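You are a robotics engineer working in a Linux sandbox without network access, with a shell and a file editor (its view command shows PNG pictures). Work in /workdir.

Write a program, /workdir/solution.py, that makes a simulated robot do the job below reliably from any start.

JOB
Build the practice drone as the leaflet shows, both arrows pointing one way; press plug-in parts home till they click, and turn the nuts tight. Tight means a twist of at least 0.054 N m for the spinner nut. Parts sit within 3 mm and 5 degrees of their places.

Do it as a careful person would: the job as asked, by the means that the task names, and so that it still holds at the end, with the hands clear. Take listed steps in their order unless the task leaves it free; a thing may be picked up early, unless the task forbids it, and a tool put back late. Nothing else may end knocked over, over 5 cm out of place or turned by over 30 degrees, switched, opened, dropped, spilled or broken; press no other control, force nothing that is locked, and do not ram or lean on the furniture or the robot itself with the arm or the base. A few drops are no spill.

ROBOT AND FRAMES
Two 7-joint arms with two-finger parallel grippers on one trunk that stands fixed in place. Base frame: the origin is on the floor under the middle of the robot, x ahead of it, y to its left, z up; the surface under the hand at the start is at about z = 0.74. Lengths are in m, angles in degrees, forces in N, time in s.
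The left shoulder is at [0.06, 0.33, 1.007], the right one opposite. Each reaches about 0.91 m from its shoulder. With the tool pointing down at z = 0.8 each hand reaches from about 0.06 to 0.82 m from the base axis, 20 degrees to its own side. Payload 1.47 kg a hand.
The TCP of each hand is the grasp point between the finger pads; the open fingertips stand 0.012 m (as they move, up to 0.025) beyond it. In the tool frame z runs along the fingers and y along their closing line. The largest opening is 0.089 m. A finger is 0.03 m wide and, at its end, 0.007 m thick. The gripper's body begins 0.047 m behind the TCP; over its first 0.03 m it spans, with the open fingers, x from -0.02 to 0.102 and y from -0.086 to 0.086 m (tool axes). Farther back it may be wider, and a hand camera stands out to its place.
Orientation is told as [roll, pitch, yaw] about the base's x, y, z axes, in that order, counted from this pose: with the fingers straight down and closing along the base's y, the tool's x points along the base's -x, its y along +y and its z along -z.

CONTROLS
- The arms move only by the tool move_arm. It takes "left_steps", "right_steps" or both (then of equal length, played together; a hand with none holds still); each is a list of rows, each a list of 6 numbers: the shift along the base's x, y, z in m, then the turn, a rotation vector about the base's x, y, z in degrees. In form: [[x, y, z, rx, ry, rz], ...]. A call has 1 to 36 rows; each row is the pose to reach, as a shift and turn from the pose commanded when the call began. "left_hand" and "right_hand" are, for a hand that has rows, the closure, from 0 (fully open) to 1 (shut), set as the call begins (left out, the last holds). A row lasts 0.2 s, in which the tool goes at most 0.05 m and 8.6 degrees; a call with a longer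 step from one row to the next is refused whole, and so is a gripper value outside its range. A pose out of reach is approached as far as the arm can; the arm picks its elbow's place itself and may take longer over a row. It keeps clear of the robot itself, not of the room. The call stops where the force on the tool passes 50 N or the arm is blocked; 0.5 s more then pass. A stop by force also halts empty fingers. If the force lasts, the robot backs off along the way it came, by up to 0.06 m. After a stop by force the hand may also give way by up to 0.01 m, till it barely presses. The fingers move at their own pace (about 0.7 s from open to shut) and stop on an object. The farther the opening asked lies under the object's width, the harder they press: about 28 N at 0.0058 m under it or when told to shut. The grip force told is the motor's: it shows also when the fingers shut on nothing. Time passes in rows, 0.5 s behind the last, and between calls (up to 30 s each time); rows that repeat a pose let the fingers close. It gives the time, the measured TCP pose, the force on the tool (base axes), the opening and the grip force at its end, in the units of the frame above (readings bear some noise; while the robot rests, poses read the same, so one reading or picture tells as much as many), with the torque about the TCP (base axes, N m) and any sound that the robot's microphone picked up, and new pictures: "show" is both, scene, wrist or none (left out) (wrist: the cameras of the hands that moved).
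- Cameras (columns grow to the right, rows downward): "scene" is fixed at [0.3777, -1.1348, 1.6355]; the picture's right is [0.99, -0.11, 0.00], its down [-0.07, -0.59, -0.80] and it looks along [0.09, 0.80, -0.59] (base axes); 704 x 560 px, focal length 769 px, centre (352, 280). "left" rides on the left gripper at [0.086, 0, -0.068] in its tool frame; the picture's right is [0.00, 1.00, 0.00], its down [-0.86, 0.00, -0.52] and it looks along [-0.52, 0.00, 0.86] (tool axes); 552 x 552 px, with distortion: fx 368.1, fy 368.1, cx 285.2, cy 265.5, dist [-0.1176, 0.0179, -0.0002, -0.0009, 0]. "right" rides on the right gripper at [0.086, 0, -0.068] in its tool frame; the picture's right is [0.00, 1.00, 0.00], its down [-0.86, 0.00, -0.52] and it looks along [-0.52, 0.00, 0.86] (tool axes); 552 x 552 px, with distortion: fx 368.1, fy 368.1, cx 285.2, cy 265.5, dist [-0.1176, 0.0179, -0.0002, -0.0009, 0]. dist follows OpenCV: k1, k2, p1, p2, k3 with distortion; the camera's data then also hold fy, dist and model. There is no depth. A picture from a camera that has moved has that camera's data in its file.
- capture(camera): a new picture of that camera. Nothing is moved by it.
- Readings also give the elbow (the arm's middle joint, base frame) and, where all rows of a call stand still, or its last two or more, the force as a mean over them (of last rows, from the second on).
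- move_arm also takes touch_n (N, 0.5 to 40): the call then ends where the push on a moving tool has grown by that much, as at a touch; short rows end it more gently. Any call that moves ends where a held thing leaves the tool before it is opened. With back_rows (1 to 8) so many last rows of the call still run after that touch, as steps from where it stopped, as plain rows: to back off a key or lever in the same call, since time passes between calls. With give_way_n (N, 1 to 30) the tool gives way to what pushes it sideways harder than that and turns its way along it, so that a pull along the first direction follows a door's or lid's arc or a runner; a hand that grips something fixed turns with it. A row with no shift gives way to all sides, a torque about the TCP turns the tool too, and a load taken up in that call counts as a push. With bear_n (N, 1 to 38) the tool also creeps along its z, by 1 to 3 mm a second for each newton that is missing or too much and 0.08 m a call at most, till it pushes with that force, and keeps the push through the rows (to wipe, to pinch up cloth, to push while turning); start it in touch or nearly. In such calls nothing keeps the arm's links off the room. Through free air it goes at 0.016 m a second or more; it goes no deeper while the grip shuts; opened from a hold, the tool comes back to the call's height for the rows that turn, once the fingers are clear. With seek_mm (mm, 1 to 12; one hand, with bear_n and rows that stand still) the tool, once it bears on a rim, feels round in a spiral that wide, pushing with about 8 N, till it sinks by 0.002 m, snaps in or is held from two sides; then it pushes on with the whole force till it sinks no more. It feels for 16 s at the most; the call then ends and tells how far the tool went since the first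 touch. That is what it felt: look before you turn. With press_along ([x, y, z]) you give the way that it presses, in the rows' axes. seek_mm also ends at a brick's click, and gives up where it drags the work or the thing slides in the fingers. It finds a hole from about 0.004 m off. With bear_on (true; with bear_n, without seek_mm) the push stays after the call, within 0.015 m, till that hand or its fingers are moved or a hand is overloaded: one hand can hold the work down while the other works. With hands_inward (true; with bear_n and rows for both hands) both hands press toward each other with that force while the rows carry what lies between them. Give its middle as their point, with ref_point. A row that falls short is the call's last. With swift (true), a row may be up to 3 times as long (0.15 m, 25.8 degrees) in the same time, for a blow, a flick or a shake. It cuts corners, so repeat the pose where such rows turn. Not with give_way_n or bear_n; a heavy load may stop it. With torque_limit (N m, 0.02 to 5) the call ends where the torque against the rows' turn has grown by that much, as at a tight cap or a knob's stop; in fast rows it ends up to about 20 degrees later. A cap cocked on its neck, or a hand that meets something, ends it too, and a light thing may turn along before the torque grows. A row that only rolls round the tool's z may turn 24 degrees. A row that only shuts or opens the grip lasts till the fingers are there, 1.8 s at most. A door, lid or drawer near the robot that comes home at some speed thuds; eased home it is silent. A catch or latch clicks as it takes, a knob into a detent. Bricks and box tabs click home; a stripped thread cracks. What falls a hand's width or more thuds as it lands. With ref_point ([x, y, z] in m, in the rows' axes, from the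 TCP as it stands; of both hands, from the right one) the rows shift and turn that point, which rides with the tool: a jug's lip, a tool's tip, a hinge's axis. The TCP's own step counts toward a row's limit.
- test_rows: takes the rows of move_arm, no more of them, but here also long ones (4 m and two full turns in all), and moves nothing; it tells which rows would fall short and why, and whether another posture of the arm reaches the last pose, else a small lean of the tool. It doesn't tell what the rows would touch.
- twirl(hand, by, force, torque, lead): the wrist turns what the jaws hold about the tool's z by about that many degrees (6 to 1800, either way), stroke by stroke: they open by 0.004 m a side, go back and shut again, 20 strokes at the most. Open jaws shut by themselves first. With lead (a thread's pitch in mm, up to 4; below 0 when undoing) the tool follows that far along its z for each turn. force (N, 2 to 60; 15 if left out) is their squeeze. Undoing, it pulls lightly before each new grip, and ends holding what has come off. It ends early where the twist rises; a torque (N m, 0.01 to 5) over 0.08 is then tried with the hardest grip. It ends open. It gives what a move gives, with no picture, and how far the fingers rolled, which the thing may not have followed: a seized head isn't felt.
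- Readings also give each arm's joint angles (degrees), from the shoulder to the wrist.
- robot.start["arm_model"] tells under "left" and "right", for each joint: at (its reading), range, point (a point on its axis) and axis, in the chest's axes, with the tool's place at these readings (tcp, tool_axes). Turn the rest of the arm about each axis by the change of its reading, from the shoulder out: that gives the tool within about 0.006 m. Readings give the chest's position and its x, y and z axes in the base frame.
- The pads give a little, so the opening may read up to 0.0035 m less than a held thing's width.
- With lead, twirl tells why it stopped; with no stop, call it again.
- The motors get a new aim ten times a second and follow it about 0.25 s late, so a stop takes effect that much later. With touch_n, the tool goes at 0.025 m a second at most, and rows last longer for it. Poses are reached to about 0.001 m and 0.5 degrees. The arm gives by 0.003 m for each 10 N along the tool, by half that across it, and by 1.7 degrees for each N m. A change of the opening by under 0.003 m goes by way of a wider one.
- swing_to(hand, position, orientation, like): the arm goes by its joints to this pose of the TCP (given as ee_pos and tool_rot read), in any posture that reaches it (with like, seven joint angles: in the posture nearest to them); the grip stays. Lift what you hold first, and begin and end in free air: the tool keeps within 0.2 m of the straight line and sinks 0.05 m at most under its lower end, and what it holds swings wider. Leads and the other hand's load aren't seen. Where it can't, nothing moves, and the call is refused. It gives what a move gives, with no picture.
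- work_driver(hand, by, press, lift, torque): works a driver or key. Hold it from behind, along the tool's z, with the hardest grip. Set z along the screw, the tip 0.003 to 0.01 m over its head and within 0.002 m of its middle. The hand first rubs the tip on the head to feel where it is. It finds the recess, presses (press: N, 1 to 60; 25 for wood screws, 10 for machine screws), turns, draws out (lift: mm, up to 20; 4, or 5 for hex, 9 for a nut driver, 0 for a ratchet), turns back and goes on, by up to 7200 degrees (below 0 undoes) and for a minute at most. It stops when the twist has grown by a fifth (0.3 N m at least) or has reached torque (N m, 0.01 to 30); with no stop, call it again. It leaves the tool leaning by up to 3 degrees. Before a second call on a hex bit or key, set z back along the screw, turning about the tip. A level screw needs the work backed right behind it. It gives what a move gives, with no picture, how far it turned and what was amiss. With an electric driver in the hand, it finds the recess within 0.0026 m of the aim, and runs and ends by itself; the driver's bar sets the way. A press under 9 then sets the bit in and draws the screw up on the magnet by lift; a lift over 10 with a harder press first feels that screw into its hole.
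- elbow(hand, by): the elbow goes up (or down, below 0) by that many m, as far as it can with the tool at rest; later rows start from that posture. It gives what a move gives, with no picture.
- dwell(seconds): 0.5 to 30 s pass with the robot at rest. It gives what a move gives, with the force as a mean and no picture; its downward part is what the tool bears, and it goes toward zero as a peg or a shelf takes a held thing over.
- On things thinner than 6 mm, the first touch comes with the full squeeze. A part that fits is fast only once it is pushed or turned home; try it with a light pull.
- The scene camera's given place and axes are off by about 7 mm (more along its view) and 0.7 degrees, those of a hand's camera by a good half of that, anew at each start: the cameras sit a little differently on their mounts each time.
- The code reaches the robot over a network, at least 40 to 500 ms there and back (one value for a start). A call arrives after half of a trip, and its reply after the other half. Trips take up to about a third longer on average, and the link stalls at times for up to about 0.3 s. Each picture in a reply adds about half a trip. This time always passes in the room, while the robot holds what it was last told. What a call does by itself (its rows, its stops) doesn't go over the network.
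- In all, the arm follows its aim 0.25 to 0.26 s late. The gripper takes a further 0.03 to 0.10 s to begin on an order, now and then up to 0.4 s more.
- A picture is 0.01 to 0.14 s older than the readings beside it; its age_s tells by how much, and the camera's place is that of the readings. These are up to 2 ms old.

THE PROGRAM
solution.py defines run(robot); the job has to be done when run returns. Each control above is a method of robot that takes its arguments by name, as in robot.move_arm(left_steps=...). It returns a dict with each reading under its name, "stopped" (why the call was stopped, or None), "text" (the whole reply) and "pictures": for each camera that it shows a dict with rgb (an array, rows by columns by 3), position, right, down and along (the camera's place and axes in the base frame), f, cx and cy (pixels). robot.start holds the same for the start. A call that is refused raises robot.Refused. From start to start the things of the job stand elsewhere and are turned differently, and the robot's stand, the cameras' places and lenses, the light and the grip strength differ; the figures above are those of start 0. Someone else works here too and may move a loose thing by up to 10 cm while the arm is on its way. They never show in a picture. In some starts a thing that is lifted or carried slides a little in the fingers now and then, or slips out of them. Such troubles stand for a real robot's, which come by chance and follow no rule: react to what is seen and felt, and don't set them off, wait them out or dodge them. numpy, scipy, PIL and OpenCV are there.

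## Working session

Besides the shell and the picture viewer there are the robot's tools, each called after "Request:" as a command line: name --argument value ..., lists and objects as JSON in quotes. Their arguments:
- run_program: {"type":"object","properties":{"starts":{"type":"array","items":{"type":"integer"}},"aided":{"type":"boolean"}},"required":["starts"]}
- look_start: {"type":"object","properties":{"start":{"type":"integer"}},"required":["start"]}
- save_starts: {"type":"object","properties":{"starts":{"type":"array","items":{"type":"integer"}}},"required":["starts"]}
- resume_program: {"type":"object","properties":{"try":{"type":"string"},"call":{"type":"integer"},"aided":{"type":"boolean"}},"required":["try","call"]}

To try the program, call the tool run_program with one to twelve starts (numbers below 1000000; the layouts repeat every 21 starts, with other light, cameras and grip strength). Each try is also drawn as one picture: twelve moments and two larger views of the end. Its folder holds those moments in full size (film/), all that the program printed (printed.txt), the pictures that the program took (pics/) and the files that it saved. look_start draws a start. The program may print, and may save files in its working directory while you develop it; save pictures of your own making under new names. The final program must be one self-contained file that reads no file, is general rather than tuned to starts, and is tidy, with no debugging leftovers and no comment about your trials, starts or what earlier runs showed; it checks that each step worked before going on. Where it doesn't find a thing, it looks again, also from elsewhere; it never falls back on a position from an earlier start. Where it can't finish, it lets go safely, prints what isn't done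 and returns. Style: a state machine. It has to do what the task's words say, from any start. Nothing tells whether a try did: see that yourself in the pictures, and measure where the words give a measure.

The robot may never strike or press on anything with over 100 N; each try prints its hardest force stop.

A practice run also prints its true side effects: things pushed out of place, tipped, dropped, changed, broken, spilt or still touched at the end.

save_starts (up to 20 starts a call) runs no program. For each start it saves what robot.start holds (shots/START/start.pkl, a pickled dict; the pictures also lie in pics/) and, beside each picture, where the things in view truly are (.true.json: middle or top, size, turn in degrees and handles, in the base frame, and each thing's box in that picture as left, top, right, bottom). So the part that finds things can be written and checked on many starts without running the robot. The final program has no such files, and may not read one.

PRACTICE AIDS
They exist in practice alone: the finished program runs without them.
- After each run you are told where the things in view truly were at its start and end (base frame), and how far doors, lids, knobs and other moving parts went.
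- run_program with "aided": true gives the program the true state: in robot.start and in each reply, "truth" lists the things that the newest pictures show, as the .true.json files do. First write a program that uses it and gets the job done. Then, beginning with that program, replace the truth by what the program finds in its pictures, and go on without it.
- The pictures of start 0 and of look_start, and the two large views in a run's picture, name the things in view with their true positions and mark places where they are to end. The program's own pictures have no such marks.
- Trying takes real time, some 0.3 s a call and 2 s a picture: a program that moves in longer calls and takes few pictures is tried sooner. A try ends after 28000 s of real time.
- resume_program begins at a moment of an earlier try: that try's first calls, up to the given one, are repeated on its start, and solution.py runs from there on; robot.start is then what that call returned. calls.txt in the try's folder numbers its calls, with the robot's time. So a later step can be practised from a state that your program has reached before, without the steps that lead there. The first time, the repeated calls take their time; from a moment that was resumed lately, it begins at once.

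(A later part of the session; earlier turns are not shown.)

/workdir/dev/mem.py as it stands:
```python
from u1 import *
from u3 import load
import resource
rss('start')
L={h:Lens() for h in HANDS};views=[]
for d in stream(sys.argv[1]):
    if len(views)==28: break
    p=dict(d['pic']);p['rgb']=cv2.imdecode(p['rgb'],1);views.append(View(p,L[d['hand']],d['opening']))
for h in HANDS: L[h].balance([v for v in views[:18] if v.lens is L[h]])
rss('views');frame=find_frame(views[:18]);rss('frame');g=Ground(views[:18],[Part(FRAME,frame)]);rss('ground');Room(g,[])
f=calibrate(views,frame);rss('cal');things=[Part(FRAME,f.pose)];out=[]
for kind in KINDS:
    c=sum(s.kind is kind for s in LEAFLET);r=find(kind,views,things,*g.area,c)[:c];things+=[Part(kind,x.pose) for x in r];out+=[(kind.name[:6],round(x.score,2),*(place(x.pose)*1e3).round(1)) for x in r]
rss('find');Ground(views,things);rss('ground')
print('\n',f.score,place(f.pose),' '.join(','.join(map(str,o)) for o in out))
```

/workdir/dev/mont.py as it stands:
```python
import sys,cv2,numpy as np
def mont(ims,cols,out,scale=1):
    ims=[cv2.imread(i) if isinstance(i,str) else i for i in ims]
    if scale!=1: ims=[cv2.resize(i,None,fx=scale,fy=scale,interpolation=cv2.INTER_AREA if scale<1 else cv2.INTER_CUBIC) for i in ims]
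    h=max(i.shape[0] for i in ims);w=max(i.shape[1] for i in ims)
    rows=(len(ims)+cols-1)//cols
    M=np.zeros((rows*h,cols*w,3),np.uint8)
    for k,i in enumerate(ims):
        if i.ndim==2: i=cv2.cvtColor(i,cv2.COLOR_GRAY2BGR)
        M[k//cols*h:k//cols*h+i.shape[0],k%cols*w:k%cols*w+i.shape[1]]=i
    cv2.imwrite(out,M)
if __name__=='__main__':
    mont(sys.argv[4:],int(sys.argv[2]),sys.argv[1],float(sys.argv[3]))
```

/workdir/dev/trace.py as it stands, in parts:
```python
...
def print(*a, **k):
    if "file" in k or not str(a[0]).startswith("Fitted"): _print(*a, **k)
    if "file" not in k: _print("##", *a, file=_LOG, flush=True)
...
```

```bash
cd /workdir && cat src/30_space.py src/50_plan.py
```

```text
# ---------------------------------------------------------------- room to move

CELL = 2 * MM
CHART = level_grid(np.array([0.6, 0, TABLE]), np.array([0.45, 0.9]), CELL)
HOLDER, TALL = 8 * MM, 0.3


def cells(points):
    index = np.round((points[..., :2] - CHART[0, 0, :2]) / CELL)
    return np.clip(index, 0, np.array(CHART.shape[1::-1]) - 1).astype(np.int32)


def under(chart, points):
    index = cells(points)
    return chart[index[..., 1], index[..., 0]]


def spread(poses, points):
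    """The points at each of the poses."""
    poses = np.reshape(poses, (-1, 4, 4))
    return points @ poses[:, :3, :3].transpose(0, 2, 1) + poses[:, None, :3, 3]


def grown(chart, distance):
    return cv2.dilate(chart, disc(distance / CELL))


def distance_to(mask):
    return cv2.distanceTransform(np.uint8(mask == 0), cv2.DIST_L2, 5) * CELL


def patches(mask):
    """The connected parts of the mask, the largest first."""
    count, labels = cv2.connectedComponents(np.uint8(mask))
    return sorted((labels == label for label in range(1, count)), key=lambda patch: -patch.sum())


def filled(mask):
    return cv2.fillConvexPoly(np.zeros(mask.shape, np.uint8), cv2.convexHull(cv2.findNonZero(np.uint8(mask))), 1) > 0


def relief(things):
    """How high the things stand over each cell of the table."""
    heights = np.zeros(CHART.shape[:2], np.float32)
    pieces = [apply(thing.pose, solid.points) for thing in things for solid in thing.solids]
    for points in sorted(pieces, key=lambda points: points[:, 2].max()):
        cv2.fillConvexPoly(heights, cv2.convexHull(cells(points)), points[:, 2].max() - TABLE)
    return heights


def leaning_board(patch):
    """A bound on the height of the leaflet's stand, which leans back from its front edge."""
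    rows = np.nonzero(patch.any(axis=1))[0]
    x, y = CHART[rows, patch[rows].argmax(axis=1), :2].T
    slope = np.median((x[30:] - x[:-30]) / (y[30:] - y[:-30])) if len(rows) > 30 else 0
    depth = CHART[..., 0] - slope * CHART[..., 1] - np.min(x - slope * y)
    return np.minimum(0.015 + 2 * depth, TALL)


class Ground:
    """The table top and what is on it besides the kit: low grey holders, the leaflet, other things (taken as tall)."""

    def __init__(self, views, known):
        counts = 0
        for view in views:
            free = view.clear > cv2.dilate(silhouettes(view, known), disc(3))
            edges = cv2.dilate(cv2.Canny(np.uint8(np.clip(view.image[..., 1], 0, 255)), 40, 70), disc(4))
            layers = np.dstack([free, cv2.erode(view.mask("table"), disc(1)), view.mask("grey"), edges > 0])
            counts = counts + levelled(view, np.uint8(layers * free[..., None]), CHART + Z * HOLDER / 2)
        seen, table, grey, edges = cv2.split(counts)
        bare = patches(cv2.morphologyEx(np.uint8(table > 0), cv2.MORPH_OPEN, disc(2)))[0]
        self.top = filled(bare)
        low, high = CHART[self.top][:, :2].min(axis=0), np.minimum(CHART[self.top][:, :2].max(axis=0), 0.92)
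        self.area = (low + high) / 2, (high - low) / 2 + 0.02
        beyond = (distance_to(self.top) > 0.09) & (CHART[..., 0] > low[0])
        self.heights = np.float32(beyond * TALL / 2)
        standing = [thing for thing in known if apply(thing.pose, corners(thing.solids))[:, 2].min() < TABLE + 3 * MM]
        covered = self.top & ~bare & (distance_to(relief(standing)) > 6 * MM)
        for patch in patches(cv2.morphologyEx(np.uint8(covered), cv2.MORPH_OPEN, np.ones((13, 13)))):
            sides = np.array(cv2.minAreaRect(cv2.findNonZero(np.uint8(patch)))[1]) * CELL
            if sides.min() < 0.16 and sides.max() < 0.28 and grey[patch].sum() > 0.6 * seen[patch].sum():
                self.heights[filled(patch)] = HOLDER
            elif sides.max() > 0.35 and sides.min() > 0.08:
                self.heights[patch] = leaning_board(patch)[patch]
            elif (seen[patch] > 0).mean() > 0.5:
                self.heights[patch] = TALL
        self.rough = (edges > 0.5 * seen) & (distance_to(self.heights != np.float32(HOLDER)) > 8 * MM)

    def explain(self, part):
        """Drops the unknown thing that has turned out to be this part."""
        self.heights[(self.heights == np.float32(TALL)) & (distance_to(relief([part])) < 0.03)] = 0


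class Room:
    """The heights that the gripper has to stay above."""

    def __init__(self, ground, things):
        self.ground = ground
        self.heights = np.maximum(ground.heights, relief(things))
        self.near = TABLE + grown(self.heights, 2 * MM) + 0.5 * MM
        self.wide = TABLE + grown(self.heights, 9 * MM)

    def intrusion(self, tools, opening, load=None):
        """For each pose of the tool, how far it would have to rise to be clear."""
        tips, body = gripper_points(round(opening / MM))
        tips, body = spread(tools, tips), spread(tools, body if load is None else np.r_[body, load])
        return np.maximum((under(self.near, tips) - tips[..., 2]).max(axis=1),
                          (under(self.wide, body) + 3 * MM - body[..., 2]).max(axis=1))

    def crowding(self, tools, opening):
        """For each pose, the share of the fingertips that comes close to something."""
        tips = spread(tools, gripper_points(round(opening / MM))[0])
        return ((under(self.wide, tips) > tips[..., 2]) | under(self.ground.rough, tips) & (tips[..., 2] < TABLE + 0.025)).mean(axis=1)

    def clearance(self):
        """How far each cell is from the nearest thing or edge."""
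        return distance_to((self.heights > 0) | ~self.ground.top)


# ---------------------------------------------------------------- planning

SLACK = 12 * MM  # how much wider than a part the fingers open
UPRIGHT_REACH = 0.685  # from a shoulder, with the fingers straight down
CLEAR = 50 * MM  # how far the hand rises from a part that it has let go

Grip = namedtuple("Grip", "cost lean width pose")  # pose: the tool in the part's frame
Plan = namedtuple("Plan", "cost arm grip goal")


@functools.lru_cache(maxsize=None)
def grips(kind):
    """Ways to hold the part across its axis, the firmest first; lean is the angle of the fingers to that axis."""
    if kind.period in (0, 60):
        widths = dict.fromkeys(range(0, 360, 15), kind.widths[0])
    else:
        widths = {90 * i + half: width for i, width in enumerate(kind.widths) for half in (0, 180)}
    leans = (0, 10, 20, 25, 30, 37, 45, 53) + (() if kind in ROTORS.values() else (60, 75, 90, 105, 127, 135, 143, 180))
    leans = {side * lean for side in (-1, 1) for lean in leans}
    found = []
    for heading, lean, bite, slide in itertools.product(widths, sorted(leans), (1, 0.5, 0), (0, -6, 6, -10, 10)):
        width = widths[heading]
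        pose = tool_pose(Z * kind.band.mean(), heading, lean) @ shift([slide * MM, 0, bite * np.ptp(kind.band) / 2 - fingertip(width)])
        found.append(Grip(0.5 * abs(lean) + 8 * (1 - bite) + 0.5 * abs(slide) + 200 * width, abs(lean), width, pose))
    return sorted(found, key=lambda grip: grip.cost)


def awkwardness(arm, tools, width, room, floor):
    """The cost of each pose of the tool at a part whose lowest point is at floor; infinite if it can't be taken."""
    tools = np.reshape(tools, (-1, 4, 4))
    cost = np.full(len(tools), np.inf)
    tips = gripper_points(round(width / MM))[0]
    fine = spread(tools, tips)[..., 2].min(axis=1) > floor + 0.9 * MM
    for opening in width + SLACK, width:
        fine[fine] = room.intrusion(tools[fine], opening) < 0
    cost[fine] = arm.strain(raised(tools[fine], CLEAR)) + 40 * room.crowding(tools[fine], width + SLACK)
    return cost


def holds_on(arm, part, room, most_lean):
    """The grips that this arm can take on the part where it is, the best first."""
    options = [grip for grip in grips(part.kind) if grip.lean <= most_lean]
    tools = part.pose @ np.array([grip.pose for grip in options])
    slant = np.degrees(np.arcsin(np.minimum(abs(tools[:, 2, 1]), 1)))
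    widths, costs = np.array([grip.width for grip in options]), np.full(len(options), np.inf)
    for width in part.kind.widths:
        chosen = (widths == width) & (slant < 25) & (tools[:, 2, 2] < -0.45)
        costs[chosen] = awkwardness(arm, tools[chosen], width, room, part.kind.bottom(part.pose)) + 2 * slant[chosen]
    holds = [grip._replace(cost=grip.cost + cost) for grip, cost in zip(options, costs) if cost < np.inf]
    return sorted(holds, key=lambda grip: grip.cost)


def handy(arms, part, room):
    """Whether the part is easy to pick up."""
    return any(grip.cost < 25 for arm in arms for grip in holds_on(arm, part, room, 30))


def plan_move(kind, holds, goals, room):
    """The best arm, grip and goal, from each arm's holds; None if there is none."""
    best, goals = Plan(np.inf, None, None, None), np.array(goals)
    floors = np.array([max(kind.bottom(goal) - 4 * MM * (goal[2, 3] < TABLE + 0.02), TABLE) for goal in goals])
    for arm, options in holds.items():
        for width in {grip.width for grip in options}:
            fitting = [grip for grip in options if grip.width == width]
            size = max(4, 200 // len(goals))
            for first in range(0, len(fitting), size):
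                batch = fitting[first:first + size]
                if batch[0].cost >= best.cost:
                    break
                tools = np.array([goals @ grip.pose for grip in batch])
                costs = awkwardness(arm, tools, width, room, np.tile(floors, len(batch))).reshape(len(batch), -1)
                costs += np.array([[grip.cost] for grip in batch])
                if costs.min() < best.cost:
                    i, j = np.unravel_index(costs.argmin(), costs.shape)
                    best = Plan(costs[i, j], arm, batch[i], goals[j])
    return best if best.arm else None


def seats(kind, seat):
    """The seat, in each of the turns in which the part fits it."""
    return [seat @ turn(Z * yaw) for yaw in range(0, 360, kind.period or 15)]


def plan_fitting(arms, part, seat, room):
    """A way to bring the part to its seat in one go. A nut has to be held along its axis to be turned."""
    most_lean = 0 if part.kind in THREADED else 75 if part.kind is MAST else 30
    if tilt(part.pose) > 30 and part.kind is not MAST:
        return None
    return plan_move(part.kind, {arm: holds_on(arm, part, room, most_lean) for arm in arms}, seats(part.kind, seat), room)


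def free_spots(part, space, givers, takers):
    """Bare spots for the part that a giver and a taker reach, the roomy and near ones first."""
    radius = length(part.kind.points[:, :2]).max()
    give, take = (np.min([abs(arm.distance(CHART) - 0.47) for arm in arms], axis=0) for arms in (givers, takers))
    merit = np.minimum(space - radius, 0.05) - 0.08 * length(CHART - place(part.pose)) - 0.05 * np.maximum(give, take)
    merit[(space < min(radius, 0.03) + 0.015) | (give > 0.28) | (take > UPRIGHT_REACH - 0.48)] = -np.inf
    while merit.max() > -np.inf:
        spot = CHART[np.unravel_index(merit.argmax(), merit.shape)]
        merit[length(CHART - spot) < 0.06] = -np.inf
        yield spot


def stances(part, space, spot, remaining, gap):
    """The part over the spot, in all turns that there is space for, raised toward upright till that much tilt remains."""
    up, slope = part.pose[:3, 2], tilt(part.pose)
    if 135 < slope != remaining:
        attitudes = [turn(Y * remaining) @ turn(Z * roll) for roll in range(0, 360, 90)]
    else:
        attitudes = [turn(unit(np.cross(up, Z)) * (slope - remaining)) @ moved_to(part.pose, 0)]
    poses = [part.kind.set_on(shift(spot) @ turn(Z * yaw) @ attitude @ shift(-part.kind.middle), TABLE + gap)
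             for yaw in range(0, 360, 30) for attitude in attitudes]
    return [pose for pose in poses if under(space, apply(pose, part.kind.points)).min() > 0.012]


def plan_relay(part, holds, takers, room, space, useful):
    """A way to stand the part on a free spot, in a pose that is useful; else to leave it handier than it is."""
    givers = [arm for arm in holds if holds[arm]]
    spots = list(itertools.islice(free_spots(part, space, givers, takers), 14)) if givers else []
    slope, second_best = tilt(part.pose), None
    ways = [(0, 0)] if slope < 30 else [(0, 0), (0, 4 * MM), (15, 2 * MM), (slope, 0)] if slope < 135 else [(90, 0), (90, 3 * MM), (slope, 0)]
    for (remaining, gap), spot in itertools.product(ways, spots):
        goals = stances(part, space, spot, remaining, gap)
        if remaining == slope > 30:
            nearest = min(givers, key=lambda arm: arm.distance(spot))
            goals.sort(key=lambda goal: goal[:3, 2] @ (spot - nearest.shoulder))
            del goals[2:]
        plan = goals and plan_move(part.kind, holds, goals, room)
        if plan and (slope > 30 or useful(Part(part.kind, plan.goal))):
            return plan
        second_best = second_best or plan
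    return second_best or None


def frame_grips():
    """The tool holding the frame by its battery tray or by one of its arms."""
    handles = [(np.array([0, y, 31.5]), 90, 41.8) for y in (-12, -45)]
    handles += [(apply(turn(Z * angle), [0, out, 19]), angle + 90, 16.4) for angle in ARM_ANGLES.values() for out in (72, 113)]
    return [Grip(0.2 * length(point) + abs(lean), abs(lean), width * MM,
                 tool_pose(point * MM, heading + half, lean) @ shift(-Z * fingertip(width * MM)))
            for point, heading, width in handles for half in (0, 180) for lean in (0, -15, 15)]


SOCKET_POINTS = np.array(list(SOCKETS.values())) * MM


def overreach(arms, frames):
    """For each pose of the frame, arm and socket: how far the socket is beyond that arm's reach."""
    return np.stack([arm.distance(spread(frames, SOCKET_POINTS)) for arm in arms], axis=1) - UPRIGHT_REACH


def plan_slide(arms, drone, ground, loose, covered):
    """Where to slide the drone so that all sockets are in reach and the covered points lie free, and what is in the way."""
    frame = drone[0].pose
    steps = np.array([(x, y, 0, 0, 0, yaw) for x in np.arange(-0.24, 0.1, 0.015) for y in np.arange(-0.15, 0.16, 0.015)
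                      for yaw in range(-40, 41, 10)])
    beyond = overreach(arms, [nudged(frame, step) for step in steps])
    fine = beyond.min(axis=1).max(axis=1) < -8 * MM
    steps, beyond = steps[fine], beyond[fine]
    paths = np.array([[nudged(frame, step * share) for share in np.linspace(0.1, 1, 10)] for step in steps])
    costs = (beyond > 0).sum(axis=(1, 2)) + 20 * np.maximum(beyond - 0.08, 0).sum(axis=(1, 2))
    costs += 10 * length(steps[:, :3]) + abs(steps[:, 5]) / 30
    space = Room(ground, []).clearance()
    least = np.minimum(under(space, apply(frame, SOCKET_POINTS)) - CELL, 0.025)
    costs[(under(space, spread(paths, SOCKET_POINTS)) < least).reshape(len(steps), -1).any(axis=1)] = np.inf
    shape = distance_to(relief(drone))
    backs = frame @ np.linalg.inv(paths)
    for point in covered:
        costs += 400 / len(covered) * np.maximum(0.05 - under(shape, spread(backs[:, -1], point[None]))[:, 0], 0)
    blocking = []
    for part in loose:
        points = apply(part.pose, part.kind.points)
        points = points[ConvexHull(points[:, :2]).vertices]
        gaps = under(shape, spread(backs, points)).reshape(len(steps), -1).min(axis=1)
        blocking.append(gaps < min(under(shape, points).min() - CELL, 0.015))
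        costs += blocking[-1] * (12 if part.kind is MAST or covered else 3)
    if costs.min(initial=np.inf) == np.inf:
        raise Setback("there is no room to slide the frame")
    return paths[costs.argmin(), -1], [part for part, blocks in zip(loose, blocking) if blocks[costs.argmin()]]


def aimed_at(target, distance, heading, lean):
    """The pose of the tool in which its camera looks at the target from that distance."""
    pose = tool_pose(np.zeros(3), heading, lean)
    return moved_to(pose, target - apply(pose @ MOUNT, Z * distance))


def viewpoints(arm, target, distance, room, things):
    """Two poses from which the camera sees the target: from above, and well to one side of that."""
    poses = np.array([aimed_at(target, distance * farther, arm.azimuth(target) + heading, lean)
                      for farther in (1, 1.3, 1.7) for heading in range(-120, 121, 30) for lean in (0, 31, 55)])
    eyes = (poses @ MOUNT)[:, :3, 3]
    costs = arm.strain(poses) + 100 * length(eyes - target)
    costs[room.intrusion(poses, OPEN) > -0.02] = np.inf
    for thing in things:
        start = apply(inverse(thing.pose), target)
        for solid in thing.solids:
            costs += 20 * solid.hides(start, apply(inverse(thing.pose), eyes))
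    first = (costs + 0.3 * angle_between(eyes - target, Z)).argmin()
    second = (costs + np.maximum(30 - angle_between(eyes - target, eyes[first] - target), 0)).argmin()
    return poses[[first, second]] if costs[first] < np.inf else []
```

```bash
cd /workdir && for f in mem dry u1 u3 trace drop; do echo "--- $f"; cat dev/$f.py; done; ls runs/024_start22; du -sh runs; df -h /workdir | tail -1
```

```text
--- mem
from u1 import *
from u3 import load
import resource
rss('start')
L={h:Lens() for h in HANDS};views=[]
for d in stream(sys.argv[1]):
    if len(views)==28: break
    p=dict(d['pic']);p['rgb']=cv2.imdecode(p['rgb'],1);views.append(View(p,L[d['hand']],d['opening']))
for h in HANDS: L[h].balance([v for v in views[:18] if v.lens is L[h]])
rss('views');frame=find_frame(views[:18]);rss('frame');g=Ground(views[:18],[Part(FRAME,frame)]);rss('ground');Room(g,[])
f=calibrate(views,frame);rss('cal');things=[Part(FRAME,f.pose)];out=[]
for kind in KINDS:
    c=sum(s.kind is kind for s in LEAFLET);r=find(kind,views,things,*g.area,c)[:c];things+=[Part(kind,x.pose) for x in r];out+=[(kind.name[:6],round(x.score,2),*(place(x.pose)*1e3).round(1)) for x in r]
rss('find');Ground(views,things);rss('ground')
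print('\n',f.score,place(f.pose),' '.join(','.join(map(str,o)) for o in out))
--- dry
from u3 import *
def jobof(k):
    if os.path.exists(k): return load(k)
    job=load('runs/015_start31/state_0088.pkz')
    job.frame=pickle.load(open(f'tmp/cal_{k}.pkl','rb'))[0];job.ground.__dict__.update(pickle.load(open(f'tmp/ground_{k}.pkl','rb')))
    job.loose=[Part(KINDS_[n],p) for n,p in pickle.load(open(f'tmp/parts_{k}.pkl','rb'))];return job
if __name__=='__main__':
  for k in sys.argv[1:]:
    job=jobof(k);t0=time.time();out=f'== {k} frame {place(job.frame)[:2].round(2)}:'
    for it in range(40):
        if not job.todo: break
        st=job.choose().__name__
        if st=='slide_frame':
            goal,b=plan_slide(job.arms,job.drone(job.done),job.ground,job.loose,[])
            if not b:
                s=step_between(job.frame,goal);out+=f' SLIDE{(s[:2]*1e3).round()}{s[5]:.0f}'
                job.relocate_frame=lambda:None
                def use(a): raise GiveUp(a.hand)
                job.use=use
                try: job.slide_frame()
                except Exception as e: out+=f'({e})'
                job.frame=goal;continue
            job.slide_frame()
        if not job.part: out+=' MISSING';job.done.append(job.todo.pop(0));continue
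        p=job.make_plan();nm=job.part.kind.name.split();nm=nm[0][0]+nm[-1][:3]
        if not p: out+=f' {nm}:NOPLAN({place(job.part.pose).round(2)} {job.errand})';job.loose.remove(job.part);continue
        if job.direct: out+=f' {nm}:{p.arm.hand[0]}{p.grip.lean or ""}'+(f'(c{p.cost:.0f})' if p.cost>25 else '');job.loose.remove(job.part);job.done.append(job.todo.pop(0));job.relays=0
        else: out+=f' {nm}:{job.errand.upper()}-{p.arm.hand[0]}{p.grip.lean or ""}{place(p.goal)[:2].round(2)}t{tilt(p.goal):.0f}';job.part.pose=p.goal if tilt(p.goal)>30 else shift(np.r_[place(p.goal)[:2],TABLE])@turn(Z*bearing(p.goal[:3,0]));job.relays+=1
    print(out,f'{time.time()-t0:.0f}s',flush=True)
--- u1
from lib import *
def stream(run):
    f=open(f'/workdir/runs/{run}/views.pkl','rb')
    while True:
        try: yield pickle.load(f)
        except EOFError: return
if __name__=='__main__':
    run=sys.argv[1];lo,hi=int(sys.argv[2]),int(sys.argv[3]);pat=sys.argv[4]
    for d in stream(run):
        if lo<=d['n']<=hi:
            t=d['truth']
            items=t if isinstance(t,list) else t
            print(d['n'],[x for x in items if re.search(pat,str(x))][:6] if isinstance(t,list) else str(t)[:600])
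--- u3
from lib import *
import zlib
class R:
    class Refused(Exception): pass
_NAMES={k.name:k for k in KINDS}
def load(path):
    d=pickle.loads(zlib.decompress(open(path,'rb').read()))
    r=R();r.start=dict(pickle.load(open('/workdir/tmp/start.pkl','rb')));r.start.update(d['start']);job=Job(r)
    job.frame,job.held=d['frame'],d['held']
    job.done,job.todo=([Step(_NAMES[n],s,a) for n,s,a in d[key]] for key in('done','todo'))
    job.loose=[Part(_NAMES[n],p) for n,p in d['loose']];job.arm=job.arms[d['arm']]
    for a,v in zip(job.arms,d['arms']): a.lens.error,a.lens.gain,a.aim,a.bias=v
    job.ground=Ground.__new__(Ground);job.ground.__dict__.update(d['ground'])
    return job
if __name__=='__main__':
    if not os.path.exists('tmp/start.pkl'): pickle.dump(survey(21)[0]['start'],open('tmp/start.pkl','wb'))
    job=load('runs/015_start31/state_0088.pkz');a=job.arms[0]
    print(a.kinematics.limits.T)
    for p in [tool_pose([.585,-.045,.85],-35,55),tool_pose([.607,-.06,.878],-35,31)]+[aimed_at(np.array([x,y,TABLE]),d,h,l) for x,y,d,h,l in SURVEY]:
        print(place(p).round(2),a.kinematics.solve(p)[0].round(),a.strain(p))
    job=load('runs/015_start22/state_0162.pkz')
    goal,b=plan_slide(job.arms,job.frame,job.ground,job.loose);print(place(job.frame),bearing(job.frame[:3,0]),step_between(job.frame,goal))
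    for arm,grip in itertools.product(job.arms,frame_grips()):
        print(arm.hand,[(Room(job.ground,job.drone(job.done,f)[1:]+job.loose).intrusion(f@grip.pose,grip.width+SLACK).round(3),arm.strain(f@grip.pose).round()) for f in (job.frame,goal)])
    job=load('runs/015_start34/state_0107.pkz') if os.path.exists('runs/015_start34/state_0107.pkz') else load(sorted(glob.glob('runs/015_start34/state_*'))[1])
    job.choose();p=job.make_plan();print(job.part.kind.name,p.grip.width,p.cost);room=job.room(job.part)
    for w in (0,4,8,12):
        t=p.goal@p.grip.pose;tips,body=gripper_points(round(p.grip.width/MM+w));tips,body=apply(t,tips),apply(t,body)
        print(w,(under(room.near,tips)-tips[:,2]).max(),(under(room.wide,body)+3*MM-body[:,2]).max())
--- trace


# ================================================================ development tracing
import time as _time, pickle as _pickle, sys as _sys, base64 as _b64, zlib as _zlib, traceback as _tb
_LOG = open("trace.txt", "w"); _N = [0, 0]; _T0 = _time.time(); _JOB = []
np.set_printoptions(suppress=True, linewidth=200)
def _log(*a): print(*a, file=_LOG, flush=True)
_print = print
def print(*a, **k):
    if "file" in k or not str(a[0]).startswith("Fitted"): _print(*a, **k)
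    if "file" not in k: _print("##", *a, file=_LOG, flush=True)
def _p(pose): return f"{((place(pose) - Z * TABLE) / MM).round(1)} y{bearing(pose[:3, 0]):.1f} t{min(tilt(pose), 180 - tilt(pose)):.1f}"
_call = Arm.call
def _traced_call(self, control, **k):
    n = len(self.sounds); _N[0] += 1
    try: r = _call(self, control, **k)
    except Setback as e:
        _N[0] -= 1; _log(f"  REFUSED {control} {e}"); raise
    o = self.reply; rows = k.get(self.hand + "_steps")
    opts = {a.replace(self.hand + "_", ""): (round(b, 2) if isinstance(b, float) else b) for a, b in k.items() if not isinstance(b, list) and a != "hand"}
    extra = {a: b for a, b in o.items() if a not in ("stopped", "text", "time_s", "pictures", "truth") and not a.startswith(("left", "right", "chest", "stopped", "heard"))}
    if control == "move_arm" and len(rows) == 5 and not np.any(rows): extra["mean"] = self.read("mean force").tolist()
    _log(f"  {_N[0]} {o['time_s']} {self.hand[0]} {control[:5]}{len(rows) if rows else ''} {opts or ''} {_p(self.pose)} F{self.read('contact_force')} w{self.opening / MM:.1f} J={self.read('joint angles')[2:].round().astype(int)}", self.sounds[n:] or "", (r or "").split("; the commanded")[0].split("hand): ")[-1], extra or "")
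    if o.get("pictures"):
        pic = dict(o["pictures"][self.hand]); pic["rgb"] = cv2.imencode(".jpg", pic["rgb"], [cv2.IMWRITE_JPEG_QUALITY, 98, cv2.IMWRITE_JPEG_SAMPLING_FACTOR, cv2.IMWRITE_JPEG_SAMPLING_FACTOR_444])[1]
        _pickle.dump(dict(n=_N[0], pic=pic, hand=self.hand, opening=self.opening, truth=o.get("truth"), state=_state(_JOB[0], False)), _VIEWS); _VIEWS.flush()
    return r
_VIEWS = open("views.pkl", "wb")
Arm.call = _traced_call
_fit = fit
def fit(views, solids, pose, *a, **k):
    r = _fit(views, solids, pose, *a, **k); who = _sys._getframe(1).f_code.co_name
    if who != "examine":
        s = step_between(pose, r.pose); _log(f"     fit/{who} {r.score:.2f} n{r.count} d{(s[:3] / MM).round(1)}{s[3:].round(1)}")
    return r
_find = find
def find(kind, *a, **k):
    r = _find(kind, *a, **k); _log(f"     find {kind.name}:", [f"{f.score:.2f} {_p(f.pose)}" for f in r]); return r
_NAMES = {k.name: k for k in KINDS}
def _state(job, full=True):
    d = dict(frame=job.frame, done=[(s.kind.name, s.seat, s.arm) for s in job.done], todo=[(s.kind.name, s.seat, s.arm) for s in job.todo],
             loose=[(p.kind.name, p.pose) for p in job.loose], part=job.loose.index(job.part) if job.part in job.loose else None, held=job.held,
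             arm=job.arms.index(job.arm), arms=[(a.lens.error, a.lens.gain, a.aim, None) for a in job.arms], n=_N[0])
    if full: d.update(ground=job.ground and job.ground.__dict__, start={k: job.arms[0].robot.start[k] for k in ("arm_model", "chest position")})
    return d
def _restore(job, d):
    job.frame, job.held = d["frame"], d["held"]
    job.done, job.todo = ([Step(_NAMES[n], s, a) for n, s, a in d[key]] for key in ("done", "todo"))
    job.loose = [Part(_NAMES[n], p) for n, p in d["loose"]]; job.arm = job.arms[d["arm"]]; _N[0] = d["n"]
    job.part = None if d["part"] is None else job.loose[d["part"]]
    for a, v in zip(job.arms, d["arms"]): a.lens.error, a.lens.gain, a.aim, a.bias = v
    if d.get("ground"): job.ground = Ground.__new__(Ground); job.ground.__dict__.update(d["ground"])
def _wrap(name):
    f = getattr(Job, name)
    def g(self, *a, **k):
        if name == "choose":
            open(f"state_{_N[0]:04d}.pkz", "wb").write(_zlib.compress(_pickle.dumps(_state(self))))
            if len(self.done) >= _STOP_AFTER: return None
        t = _time.process_time()
        if name != "make_plan": _log(f"{name} [{self.part.kind.name if self.part else ''}] real {_time.time() - _T0:.0f}")
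        r = f(self, *a, **k)
        if name == "make_plan":
            _log(f"     plan {self.errand} direct={self.direct}", r and f"{r.arm.hand} cost {r.cost:.0f} lean {r.grip.lean} w{r.grip.width / MM:.0f} from {_p(self.part.pose)} to {_p(r.goal)}", f"{_time.process_time() - t:.1f}s")
        return r
    setattr(Job, name, g)
for _name in "survey choose slide_frame search make_room make_plan inspect grasp carry set_down line_up insert set_nut return_to_nut tighten press_motor check recover put_back final_check".split():
    if hasattr(Job, _name): _wrap(_name)
def run(robot):
    if _RESUME:
        d = _pickle.loads(_zlib.decompress(_b64.b64decode(_RESUME)))
        for k, v in d["start"].items(): robot.start.setdefault(k, v)
    job = Job(robot); _JOB.append(job)
    if _RESUME:
        _restore(job, d); job.survey = lambda: job.choose
    try: job.run()
    except Exception: print(_tb.format_exc()[-900:])
    print(f"done {len(job.done)}/16 sim {job.arm.reply['time_s']} real {_time.time() - _T0:.0f}")
def _truth(job, tag):
    arm = job.arm
    ts = [t for t in arm.reply.get("truth") or [] if length(np.array(t["centre"][:2]) - place(job.frame @ job.done[-1].seat)[:2]) < .02 or "frame" in t["name"]]
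    _log("   TRUTH", tag, [(t["name"][-5:], t["centre"], t["yaw"], t["tilt"]) for t in ts], [round(wrap(bearing((job.frame @ s.seat)[:3, 0]), 180)) for s in job.done if s.kind in PROPELLERS.values()])
_check = Job.check
def _checked(self):
    r = _check(self); _truth(self, "check"); return r
Job.check = _checked
--- drop

# ---- deliberate drops (development only)
_RNG = [None]; _DROPPED = set(); _ARMED = [False]
_follow = Arm.follow
def _dropping_follow(self, poses, **k):
    if _ARMED[0] and length((place(poses[-1]) - place(poses[0]))[:2]) > .05:
        _ARMED[0] = False; job = _JOB[0]; _DROPPED.add(title(job.todo[0]))
        far = np.array([length((place(p) - place(poses[-1]))[:2]) for p in poses])
        i = int(np.argmin(abs(far - _RNG[0].uniform(0, min(far[0], .22)))))
        i = max(i, 1); _follow(self, poses[:i]); _follow(self, poses[i:i + 1] * 2, opening=self.opening + 8 * MM)
        self.stay(3, opening=0); self.look()
        _log("## DROP", title(job.todo[0]), _p(self.pose))
        print("D", job.part.kind.name, end=": "); _PEND[0] = True
        return "dropped"
    return _follow(self, poses, **k)
Arm.follow = _dropping_follow
_PEND = [False]
_carry = Job.carry
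def _carry2(self):
    _RNG[0] = _RNG[0] or np.random.default_rng(int(self.frame[0, 3] * 1e7))
    _ARMED[0] = self.direct and title(self.todo[0]) not in _DROPPED and self.part.kind not in ROTORS.values() and _RNG[0].random() < _P_DROP
    try: return _carry(self)
    finally: _ARMED[0] = False
Job.carry = _carry2
def print(*a, **k):
    if "file" in k: return _print(*a, **k)
    _print("##", *a, file=_LOG, flush=True); t = str(a[0])
    if t.startswith("Fitted"):
        if _PEND[0]: _print("ok")
        _PEND[0] = False
    elif t.startswith("Trying"):
        if "dropped" not in t: _print(t.split()[-1][:6], end=" ")
    else: _print(*a, **k)
def _abandon(self, reason, real=Job.abandon):
    step = self.todo[0] if self.todo else None
    _print("FAIL", _N[0]); _log("## FAIL", reason); _PEND[0] = False
    if step is None or _N[0] > 1500: return
    self.held = None; self.arm.stay(3, opening=OPEN); self.arm.park()
    self.todo = [s for s in self.todo[1:] if not (step.arm and s.arm == step.arm)]; self.setbacks = self.relays = 0; self.covered = []
    self.survey = lambda: self.choose; self.run()
Job.abandon = _abandon
MOST_SETBACKS = 7
_final = Job.final_check
def _final2(self):
    nuts = [s for s in self.done if s.kind is NUT]
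    if nuts and "rotor" not in _DROPPED:
        _DROPPED.add("rotor"); step = nuts[_RNG[0].integers(len(nuts))]; seat = self.frame @ step.seat
        room = Room(self.ground, self.drone([s for s in self.done if s is not step]))
        _, arm, grip, goal = plan_fitting(self.arms, Part(NUT, seat), seat, room); self.use(arm)
        arm.travel(raised(goal @ grip.pose, CLEAR), self.room(), opening=.028); arm.look(); self.take_hold(raised(goal @ grip.pose, .002), .016)
        arm.rise(.012); out = apply(turn(Z * _RNG[0].uniform(-90, 90)), unit((place(seat) - place(self.frame)) * [1, 1, 0]))
        with contextlib.suppress(Setback): arm.move(shift(out * .022) @ arm.aim)
        arm.stay(3, opening=.05); arm.rise(.08); arm.park(); print("D rotor", step.arm, end=": "); _PEND[0] = True
    return _final(self)
Job.final_check = _final2
calls.txt
film
film.png
pics
printed.txt
solution.py
state_0061.pkz
state_0087.pkz
state_0122.pkz
state_0182.pkz
state_0188.pkz
state_0248.pkz
state_0254.pkz
state_0313.pkz
state_0332.pkz
state_0336.pkz
state_0388.pkz
state_0450.pkz
state_0454.pkz
state_0519.pkz
state_0572.pkz
state_0576.pkz
state_0630.pkz
state_0657.pkz
state_0682.pkz
state_0708.pkz
state_0735.pkz
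state_0766.pkz
state_0793.pkz
state_0821.pkz
state_0846.pkz
state_0877.pkz
state_0892.pkz
state_0921.pkz
state_0954.pkz
trace.txt
views.pkl
4.2G	runs
/dev/vda        252G  5.7G   76G   7% /
```

```bash
cd /workdir && python - <<'E'
import cv2, numpy as np
m=np.zeros((50,50),np.uint8); m[10:40,10:40]=1; m[20:30,20:30]=0
for c in cv2.findContours(m,cv2.RETR_LIST,cv2.CHAIN_APPROX_SIMPLE)[0]:
    print(cv2.boundingRect(c), cv2.contourArea(c,True))
E
```

```text
(19, 19, 12, 12) 119.0
(10, 10, 30, 30) -841.0
```

```bash
cd /workdir && cat dev/lib.py | head -30; (for r in 024_start21 024_start22 024_start24 024_start28 ; do python dev/mem.py $r; done) > tmp/m1.txt 2>&1 & 
cd /workdir; (for r in 024_start29 024_start32 023_start31 023_start34; do python dev/mem.py $r; done) > tmp/m2.txt 2>&1; wait; cat tmp/m1.txt tmp/m2.txt | sed 's/np.float64//g' | cut -c1-900
```

```text
import glob,os,sys,pickle,time,types
sys.path.insert(0,'/workdir/dev')
exec(''.join(open(f).read() for f in sorted(glob.glob('/workdir/src/*.py'))))
from mont import mont
np.set_printoptions(suppress=True,linewidth=220)
def old(files,lenses):
    out=[]
    for f in files:
        d=pickle.load(open(f,'rb'));p=d['pic'];r=d['read']
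        h=d.get('hand') or ('left' if np.linalg.norm(p['position']-r['left_ee_pos'])<0.13 else 'right')
        v=View(p,lenses[h],r[h+'_grip_width']);v.hand=h;v.name=f;v.truth=r.get('truth');out.append(v)
    return out
def draw(v,solids,pose,others=(),size=380,reach=3,pad=15):
    e=match_edges(v,solids,pose,reach,others);uv=v.project(apply(pose,e.points))
    al=np.clip(v.project(apply(pose,corners(solids))),0,552)
    c=(al.min(0)+al.max(0))/2;r=(al.max(0)-al.min(0)).max()/2+pad;k=size/2/r
    im=cv2.warpAffine(np.clip(v.rgb*v.lens.gain*1.2,0,255).astype(np.uint8)[:,:,::-1].copy(),np.array([[k,0,size/2-k*c[0]],[0,k,size/2-k*c[1]]]),(size,size),flags=cv2.INTER_CUBIC)
    m=np.full(len(uv),9.);m[e.found]=abs(misses(e,pose))
    for q,mm in zip(uv,m): cv2.circle(im,tuple(int(x) for x in np.round(((q-c)*k+size/2))),1,(0,255,0) if mm<1.1 else (0,0,255),-1)
    return im
def fitdims(make,P,groups,fixed=(),lenses=(),reaches=(6,4,3,2,2),sig=3):
    names=[k for k in P if k not in fixed];x=np.zeros(len(names)+3*len(groups)+7*len(lenses));n=len(names)
    e0=[l.error.copy() for l in lenses];P=dict(P)
    def mk(d): return make(types.SimpleNamespace(**{**P,**{k:P[k]+v*(.03 if k=='tw' else 1) for k,v in zip(names,d)}}))
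    def poses(x):
        for i,l in enumerate(lenses): l.error=e0[i]+x[n+3*len(groups)+7*i:][:7]*[1,1,1,1,1,1,0]
        return [nudged(g[1],np.r_[x[n+3*i:n+3*i+2]*MM,0,0,0,x[n+3*i+2]]) for i,g in enumerate(groups)]
    for reach in reaches:
        S=mk(x[:n]);Ps=poses(x);M=[(i,match_edges(v,S,Ps[i],reach)) for i,g in enumerate(groups) for v in g[0]]
        SS=[mk(x[:n]+.02*np.eye(n)[k]) for k in range(n)];J=[]
start 119 110 0s | views 138 138 1s | frame 203 203 1s | ground 244 201 2s | cal 244 218 7s | find 291 225 42s | ground 291 231 43s | 
 0.8646960499692091 [0.55083179 0.03178398 0.74      ] flight,0.87,409.2,-439.0,740.0 batter,0.86,604.7,-190.8,740.0 red mo,0.73,350.3,469.9,740.0 green ,0.89,460.2,541.8,740.0 blue m,0.78,601.7,260.6,740.0 yellow,0.75,399.6,606.5,740.0 orange,0.88,638.8,395.4,756.0 orange,0.87,652.3,343.1,756.0 black ,0.78,611.9,499.9,756.0 black ,0.77,625.3,447.7,756.0 antenn,0.91,416.2,-305.8,748.0 canopy,0.86,736.8,-418.3,740.0 spinne,0.74,392.9,-100.9,740.0 spinne,0.73,366.1,-370.8,740.0 spinne,0.69,475.3,-283.4,748.0 spinne,0.67,400.5,47.8,740.0
start 119 110 0s | views 138 138 1s | frame 203 203 1s | ground 243 204 2s | cal 243 219 6s | find 294 215 38s | ground 294 230 39s | 
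 0.8579887046820914 [0.61501274 0.17280871 0.74      ] flight,0.87,397.9,20.0,740.0 batter,0.85,593.4,-106.4,740.0 red mo,0.83,532.4,650.1,740.0 green ,0.87,365.8,510.1,740.0 blue m,0.83,405.8,293.9,740.0 yellow,0.87,473.4,380.5,740.0 orange,0.94,608.8,476.0,756.0 orange,0.89,625.6,424.8,756.0 black ,0.82,591.7,527.2,756.0 black ,0.8,574.8,578.4,756.0 antenn,0.88,408.0,-334.1,740.0 canopy,0.94,622.3,-252.1,740.0 spinne,0.8,370.7,-203.1,748.0 spinne,0.7,671.5,-142.6,740.0 spinne,0.67,575.1,-317.3,740.0 spinne,0.63,717.4,-362.7,740.0
start 119 110 0s | views 138 138 1s | frame 200 200 1s | ground 239 201 2s | cal 239 223 8s | find 291 224 43s | ground 291 233 44s | 
 0.8787064409208994 [ 0.66486165 -0.0195359   0.74      ] flight,0.85,666.9,-374.2,740.0 batter,0.82,752.4,-248.3,740.0 red mo,0.89,406.8,252.3,740.0 green ,0.91,545.4,294.6,740.0 blue m,0.9,426.7,398.0,740.0 yellow,0.82,715.4,489.8,740.0 orange,0.85,648.6,181.3,756.0 orange,0.78,672.7,229.3,756.0 black ,0.76,721.5,326.0,756.0 black ,0.74,697.5,277.6,756.0 antenn,0.9,524.5,-537.3,740.0 canopy,0.88,605.9,-222.5,740.0 spinne,0.73,444.2,-155.2,740.0 spinne,0.72,706.6,-191.6,740.0 spinne,0.7,398.3,-294.1,740.0 spinne,0.62,438.3,-528.1,740.0
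start 119 110 0s | views 138 138 1s | frame 204 204 1s | ground 241 201 2s | cal 241 219 6s | find 289 220 40s | ground 289 230 42s | 
 0.859601201857416 [0.62375706 0.08668689 0.74      ] flight,0.88,557.2,-220.3,748.0 batter,0.9,769.8,-111.6,740.0 red mo,0.89,456.6,118.9,740.0 green ,0.86,560.7,260.4,740.0 blue m,0.86,560.8,349.1,740.0 yellow,0.89,436.2,582.2,740.0 orange,0.85,701.1,312.7,756.0 orange,0.82,705.7,366.5,756.0 black ,0.82,710.7,420.1,756.0 black ,0.76,715.1,473.9,756.0 antenn,0.9,671.4,-155.5,740.0 canopy,0.89,768.5,-285.8,740.0 spinne,0.84,516.1,-251.9,748.0 spinne,0.74,446.9,22.4,740.0 spinne,0.74,513.3,-74.8,740.0 spinne,0.68,619.3,-263.9,740.0
start 119 110 0s | views 138 138 1s | frame 203 203 1s | ground 243 204 2s | cal 243 217 7s | find 290 218 39s | ground 290 229 40s | 
 0.8627860515800945 [0.56284813 0.09846985 0.74      ] flight,0.9,481.4,-477.5,740.0 batter,0.86,785.5,-88.3,740.0 red mo,0.85,390.1,98.4,740.0 green ,0.85,721.1,547.9,740.0 blue m,0.84,448.4,394.3,748.0 yellow,0.88,383.8,162.8,740.0 orange,0.93,676.4,352.8,756.0 orange,0.92,682.6,299.2,756.0 black ,0.79,670.6,406.3,756.0 black ,0.78,664.2,460.2,756.0 antenn,0.9,593.7,-321.1,740.0 canopy,0.86,721.3,-186.5,740.0 spinne,0.73,439.1,-281.7,748.0 spinne,0.73,516.3,-128.4,740.0 spinne,0.7,501.1,-75.0,740.0 spinne,0.64,620.5,-263.2,740.0
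start 119 110 1s | views 138 138 1s | frame 205 205 1s | ground 246 201 2s | cal 246 221 6s | find 282 222 41s | ground 282 231 42s | 
 0.866284910588708 [0.7103991  0.10023614 0.74      ] flight,0.9,514.7,-219.6,748.0 batter,0.89,757.0,-144.8,740.0 red mo,0.86,602.7,369.2,740.0 green ,0.86,581.0,592.0,740.0 blue m,0.82,505.6,87.6,740.0 yellow,0.9,455.9,367.8,740.0 orange,0.88,731.8,403.6,756.0 orange,0.85,747.5,351.8,756.0 black ,0.78,701.0,506.7,756.0 black ,0.76,716.7,455.2,756.0 antenn,0.88,694.4,-335.2,740.0 canopy,0.88,676.6,-237.5,740.0 spinne,0.71,464.3,-50.5,740.0 spinne,0.68,558.4,-372.2,740.0 spinne,0.67,502.2,22.5,740.0 spinne,0.65,501.0,-383.7,740.0
start 119 110 0s | views 138 138 1s | frame 203 203 1s | ground 242 203 2s | cal 242 223 8s | find 291 216 41s | ground 291 229 42s | 
 0.8522972002871501 [0.58355558 0.18870047 0.74      ] flight,0.83,498.9,-22.2,740.0 batter,0.88,716.0,-5.8,740.0 red mo,0.69,376.1,492.3,754.0 green ,0.83,385.5,634.0,740.0 blue m,0.85,497.9,651.2,740.0 yellow,0.78,384.2,549.8,748.0 orange,0.81,621.9,443.7,756.0 orange,0.81,607.2,391.7,756.0 black ,0.78,652.0,547.4,756.0 black ,0.77,637.0,495.5,756.0 antenn,0.84,382.4,117.8,741.4 canopy,0.88,577.7,-54.0,740.0 spinne,0.8,360.2,-168.1,740.0 spinne,0.76,571.4,-274.6,740.0 spinne,0.75,639.1,-83.1,740.0 spinne,0.65,604.4,-146.5,740.0
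start 119 110 0s | views 138 138 0s | frame 205 205 1s | ground 245 201 2s | cal 245 222 7s | find 289 217 40s | ground 289 229 41s | 
 0.8550959718842931 [0.5421075  0.00963968 0.74      ] flight,0.84,775.2,-146.2,740.0 batter,0.87,706.7,-230.6,740.0 red mo,0.82,539.8,232.7,740.0 green ,0.89,542.0,311.1,740.0 blue m,0.9,418.1,374.6,740.0 yellow,0.89,535.6,546.9,740.0 orange,0.9,703.7,323.9,756.0 orange,0.88,682.1,274.5,756.0 black ,0.79,747.4,422.6,756.0 black ,0.78,725.8,373.1,756.0 antenn,0.77,436.7,-423.0,743.4 canopy,0.92,606.8,-316.1,740.0 spinne,0.68,813.7,-196.7,740.0 spinne,0.66,592.1,-461.2,740.0 spinne,0.64,705.9,-354.1,740.0 spinne,0.64,525.8,-470.0,740.0
```

```bash
cd /workdir && (python dev/dry.py 21 22 23 24 25 26 27 28 29 30 31 > tmp/d1.txt 2>&1 &  python dev/dry.py 32 33 34 35 36 37 38 39 40 41 > tmp/d2.txt 2>&1; wait); cat tmp/d1.txt tmp/d2.txt | cut -c1-420
```

```text
== 21 frame [0.55 0.03]: fcon:r ccan:r bbat:r rmot:l10 snut:ASIDE-r[ 0.6  -0.21]t0 snut:ASIDE-l[0.52 0.26]t0 gmot:l bmot:l ymot:l amas:r bpro:l10(c28) bpro:l opro:l opro:l snut:r snut:r snut:l snut:FIT-r10[0.55 0.24]t0 snut:l 18s
== 22 frame [0.61 0.17]: fcon:l ccan:r10(c33) bbat:l SLIDE[-105. -120.]0(left) rmot:l gmot:l bmot:l ymot:l amas:r bpro:l bpro:l opro:l opro:l snut:l snut:r snut:r snut:r 13s
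== 23 frame [0.71 0.1 ]: fcon:ASIDE-l[0.62 0.29]t0 SLIDE[-135.  -60.]-10(left) fcon:l ccan:r bbat:r rmot:l snut:ASIDE-r[ 0.67 -0.21]t0 snut:ASIDE-r[ 0.53 -0.4 ]t0 snut:ASIDE-l[0.59 0.25]t0 gmot:r bmot:l ymot:l amas:r bpro:l25(c42) bpro:l10(c34) opro:l20(c41) opro:l(c26) snut:FIT-r37[0.65 0.28]t0 snut:l snut:r snut:r snut:l 21s
== 24 frame [ 0.66 -0.02]: SLIDE[-90.  30.]0(left) fcon:r ccan:r bbat:r rmot:l snut:ASIDE-r[ 0.64 -0.25]t0 gmot:l10 snut:ASIDE-r[ 0.51 -0.21]t0 bmot:l ymot:l amas:r bpro:l bpro:l opro:l25(c58) opro:l snut:FIT-r[ 0.45 -0.22]t0 snut:l snut:r snut:r snut:r 18s
== 25 frame [0.63 0.04]: fcon:l ccan:r bbat:r SLIDE[-90.  15.]-10(left) rmot:l gmot:l bmot:l snut:ASIDE-r[ 0.59 -0.22]t0 ymot:l amas:r bpro:l bpro:l opro:l opro:l snut:r snut:l snut:FIT-r[ 0.49 -0.13]t0 snut:l snut:r 19s
== 26 frame [0.6  0.15]: fcon:l ccan:r bbat:r20(c29) SLIDE[-90. -15.]-10(left) rmot:l snut:ASIDE-l[ 0.55 -0.1 ]t0 gmot:l bmot:r ymot:l amas:l bpro:l bpro:l opro:l opro:l snut:r snut:r snut:r snut:l 16s
== 27 frame [ 0.53 -0.03]: fcon:r ccan:r bbat:r rmot:r gmot:l snut:ASIDE-r[ 0.58 -0.29]t0 snut:ASIDE-r[ 0.58 -0.36]t0 bmot:l10 ymot:l amas:r bpro:l bpro:l10(c28) opro:l opro:l snut:r snut:r snut:r snut:FIT-r10[ 0.73 -0.37]t0 snut:r 16s
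== 28 frame [0.62 0.09]: fcon:l10 ccan:r10 bbat:r20(c30) SLIDE[-60. -15.]0(left) rmot:l snut:ASIDE-r[ 0.6  -0.15]t0 gmot:l snut:ASIDE-l[0.57 0.28]t0 bmot:l ymot:l amas:r bpro:l bpro:l opro:l10(c28) opro:l snut:FIT-r[ 0.56 -0.1 ]t0 snut:l snut:r snut:r snut:l 17s
== 29 frame [0.56 0.1 ]: fcon:r ccan:r bbat:FIT-r20[ 0.71 -0.16]t0 bbat:r SLIDE[-30. -30.]-10(left) rmot:l snut:ASIDE-r[ 0.56 -0.18]t0 gmot:l bmot:l ymot:r amas:r bpro:l bpro:l opro:l opro:l snut:l snut:r snut:r snut:r 15s
== 30 frame [0.66 0.1 ]: fcon:r30(c41) ccan:r20(c35) bbat:r snut:ASIDE-r10[ 0.68 -0.25]t0 SLIDE[-90. -75.]0(left) rmot:l snut:ASIDE-r[ 0.68 -0.32]t0 gmot:l10 bmot:l ymot:l amas:r bpro:l bpro:l opro:l20(c45) opro:l snut:FIT-r10[0.57 0.23]t0 snut:FIT-r[ 0.46 -0.19]t0 snut:l snut:r snut:r snut:l 21s
== 31 frame [0.58 0.19]: fcon:l ccan:l bbat:l10 rmot:FIT-l37[0.5  0.56]t0 rmot:l gmot:l bmot:l ymot:l amas:l bpro:l bpro:l opro:l opro:l snut:r snut:l snut:FIT-r[ 0.58 -0.1 ]t0 snut:l snut:FIT-r[ 0.58 -0.1 ]t0 snut:l 16s
== 32 frame [0.71 0.1 ]: fcon:l ccan:r10 bmot:ASIDE-l[0.52 0.26]t0 snut:ASIDE-l[0.59 0.23]t0 SLIDE[-135.  -90.]-40(left) bbat:r20(c31) snut:ASIDE-r60[ 0.52 -0.45]t0 rmot:l gmot:l bmot:l ymot:l10 amas:r bpro:l bpro:l opro:l opro:l25(c48) snut:r snut:l snut:FIT-r10[0.52 0.25]t0 snut:l snut:r 23s
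== 33 frame [0.54 0.  ]: fcon:r ccan:r bbat:r rmot:l snut:ASIDE-r[ 0.58 -0.22]t0 gmot:r snut:ASIDE-r[ 0.58 -0.29]t0 bmot:l ymot:l amas:l bpro:l bpro:l opro:l10(c31) opro:l snut:FIT-r[0.51 0.21]t0 snut:l snut:r snut:r snut:r 20s
== 34 frame [0.54 0.01]: fcon:r10 ccan:r bbat:r SLIDE[-15.  60.]-20(left) rmot:l gmot:l bmot:l ymot:l amas:r(c26) bpro:l bpro:l opro:l opro:l snut:r snut:r snut:r snut:FIT-r20[ 0.57 -0.11]t0 snut:l 11s
== 35 frame [0.49 0.01]: fcon:l ccan:r bbat:r20(c34) snut:ASIDE-l[ 0.49 -0.19]t0 rmot:l gmot:l bmot:l snut:ASIDE-r[ 0.58 -0.23]t0 snut:NOPLAN([ 0.52 -0.26  0.75] aside) ymot:l amas:r bpro:l bpro:l opro:l opro:l snut:FIT-r37[ 0.51 -0.53]t15 snut:r snut:r snut:r MISSING 15s
Traceback (most recent call last):
  File "/workdir/dev/dry.py", line 9, in <module>
    job=jobof(k);t0=time.time();out=f'== {k} frame {place(job.frame)[:2].round(2)}:'
  File "/workdir/dev/dry.py", line 5, in jobof
    job.frame=pickle.load(open(f'tmp/cal_{k}.pkl','rb'))[0];job.ground.__dict__.update(pickle.load(open(f'tmp/ground_{k}.pkl','rb')))
                          ~~~~^^^^^^^^^^^^^^^^^^^^^^^^^
FileNotFoundError: [Errno 2] No such file or directory: 'tmp/cal_36.pkl'
```

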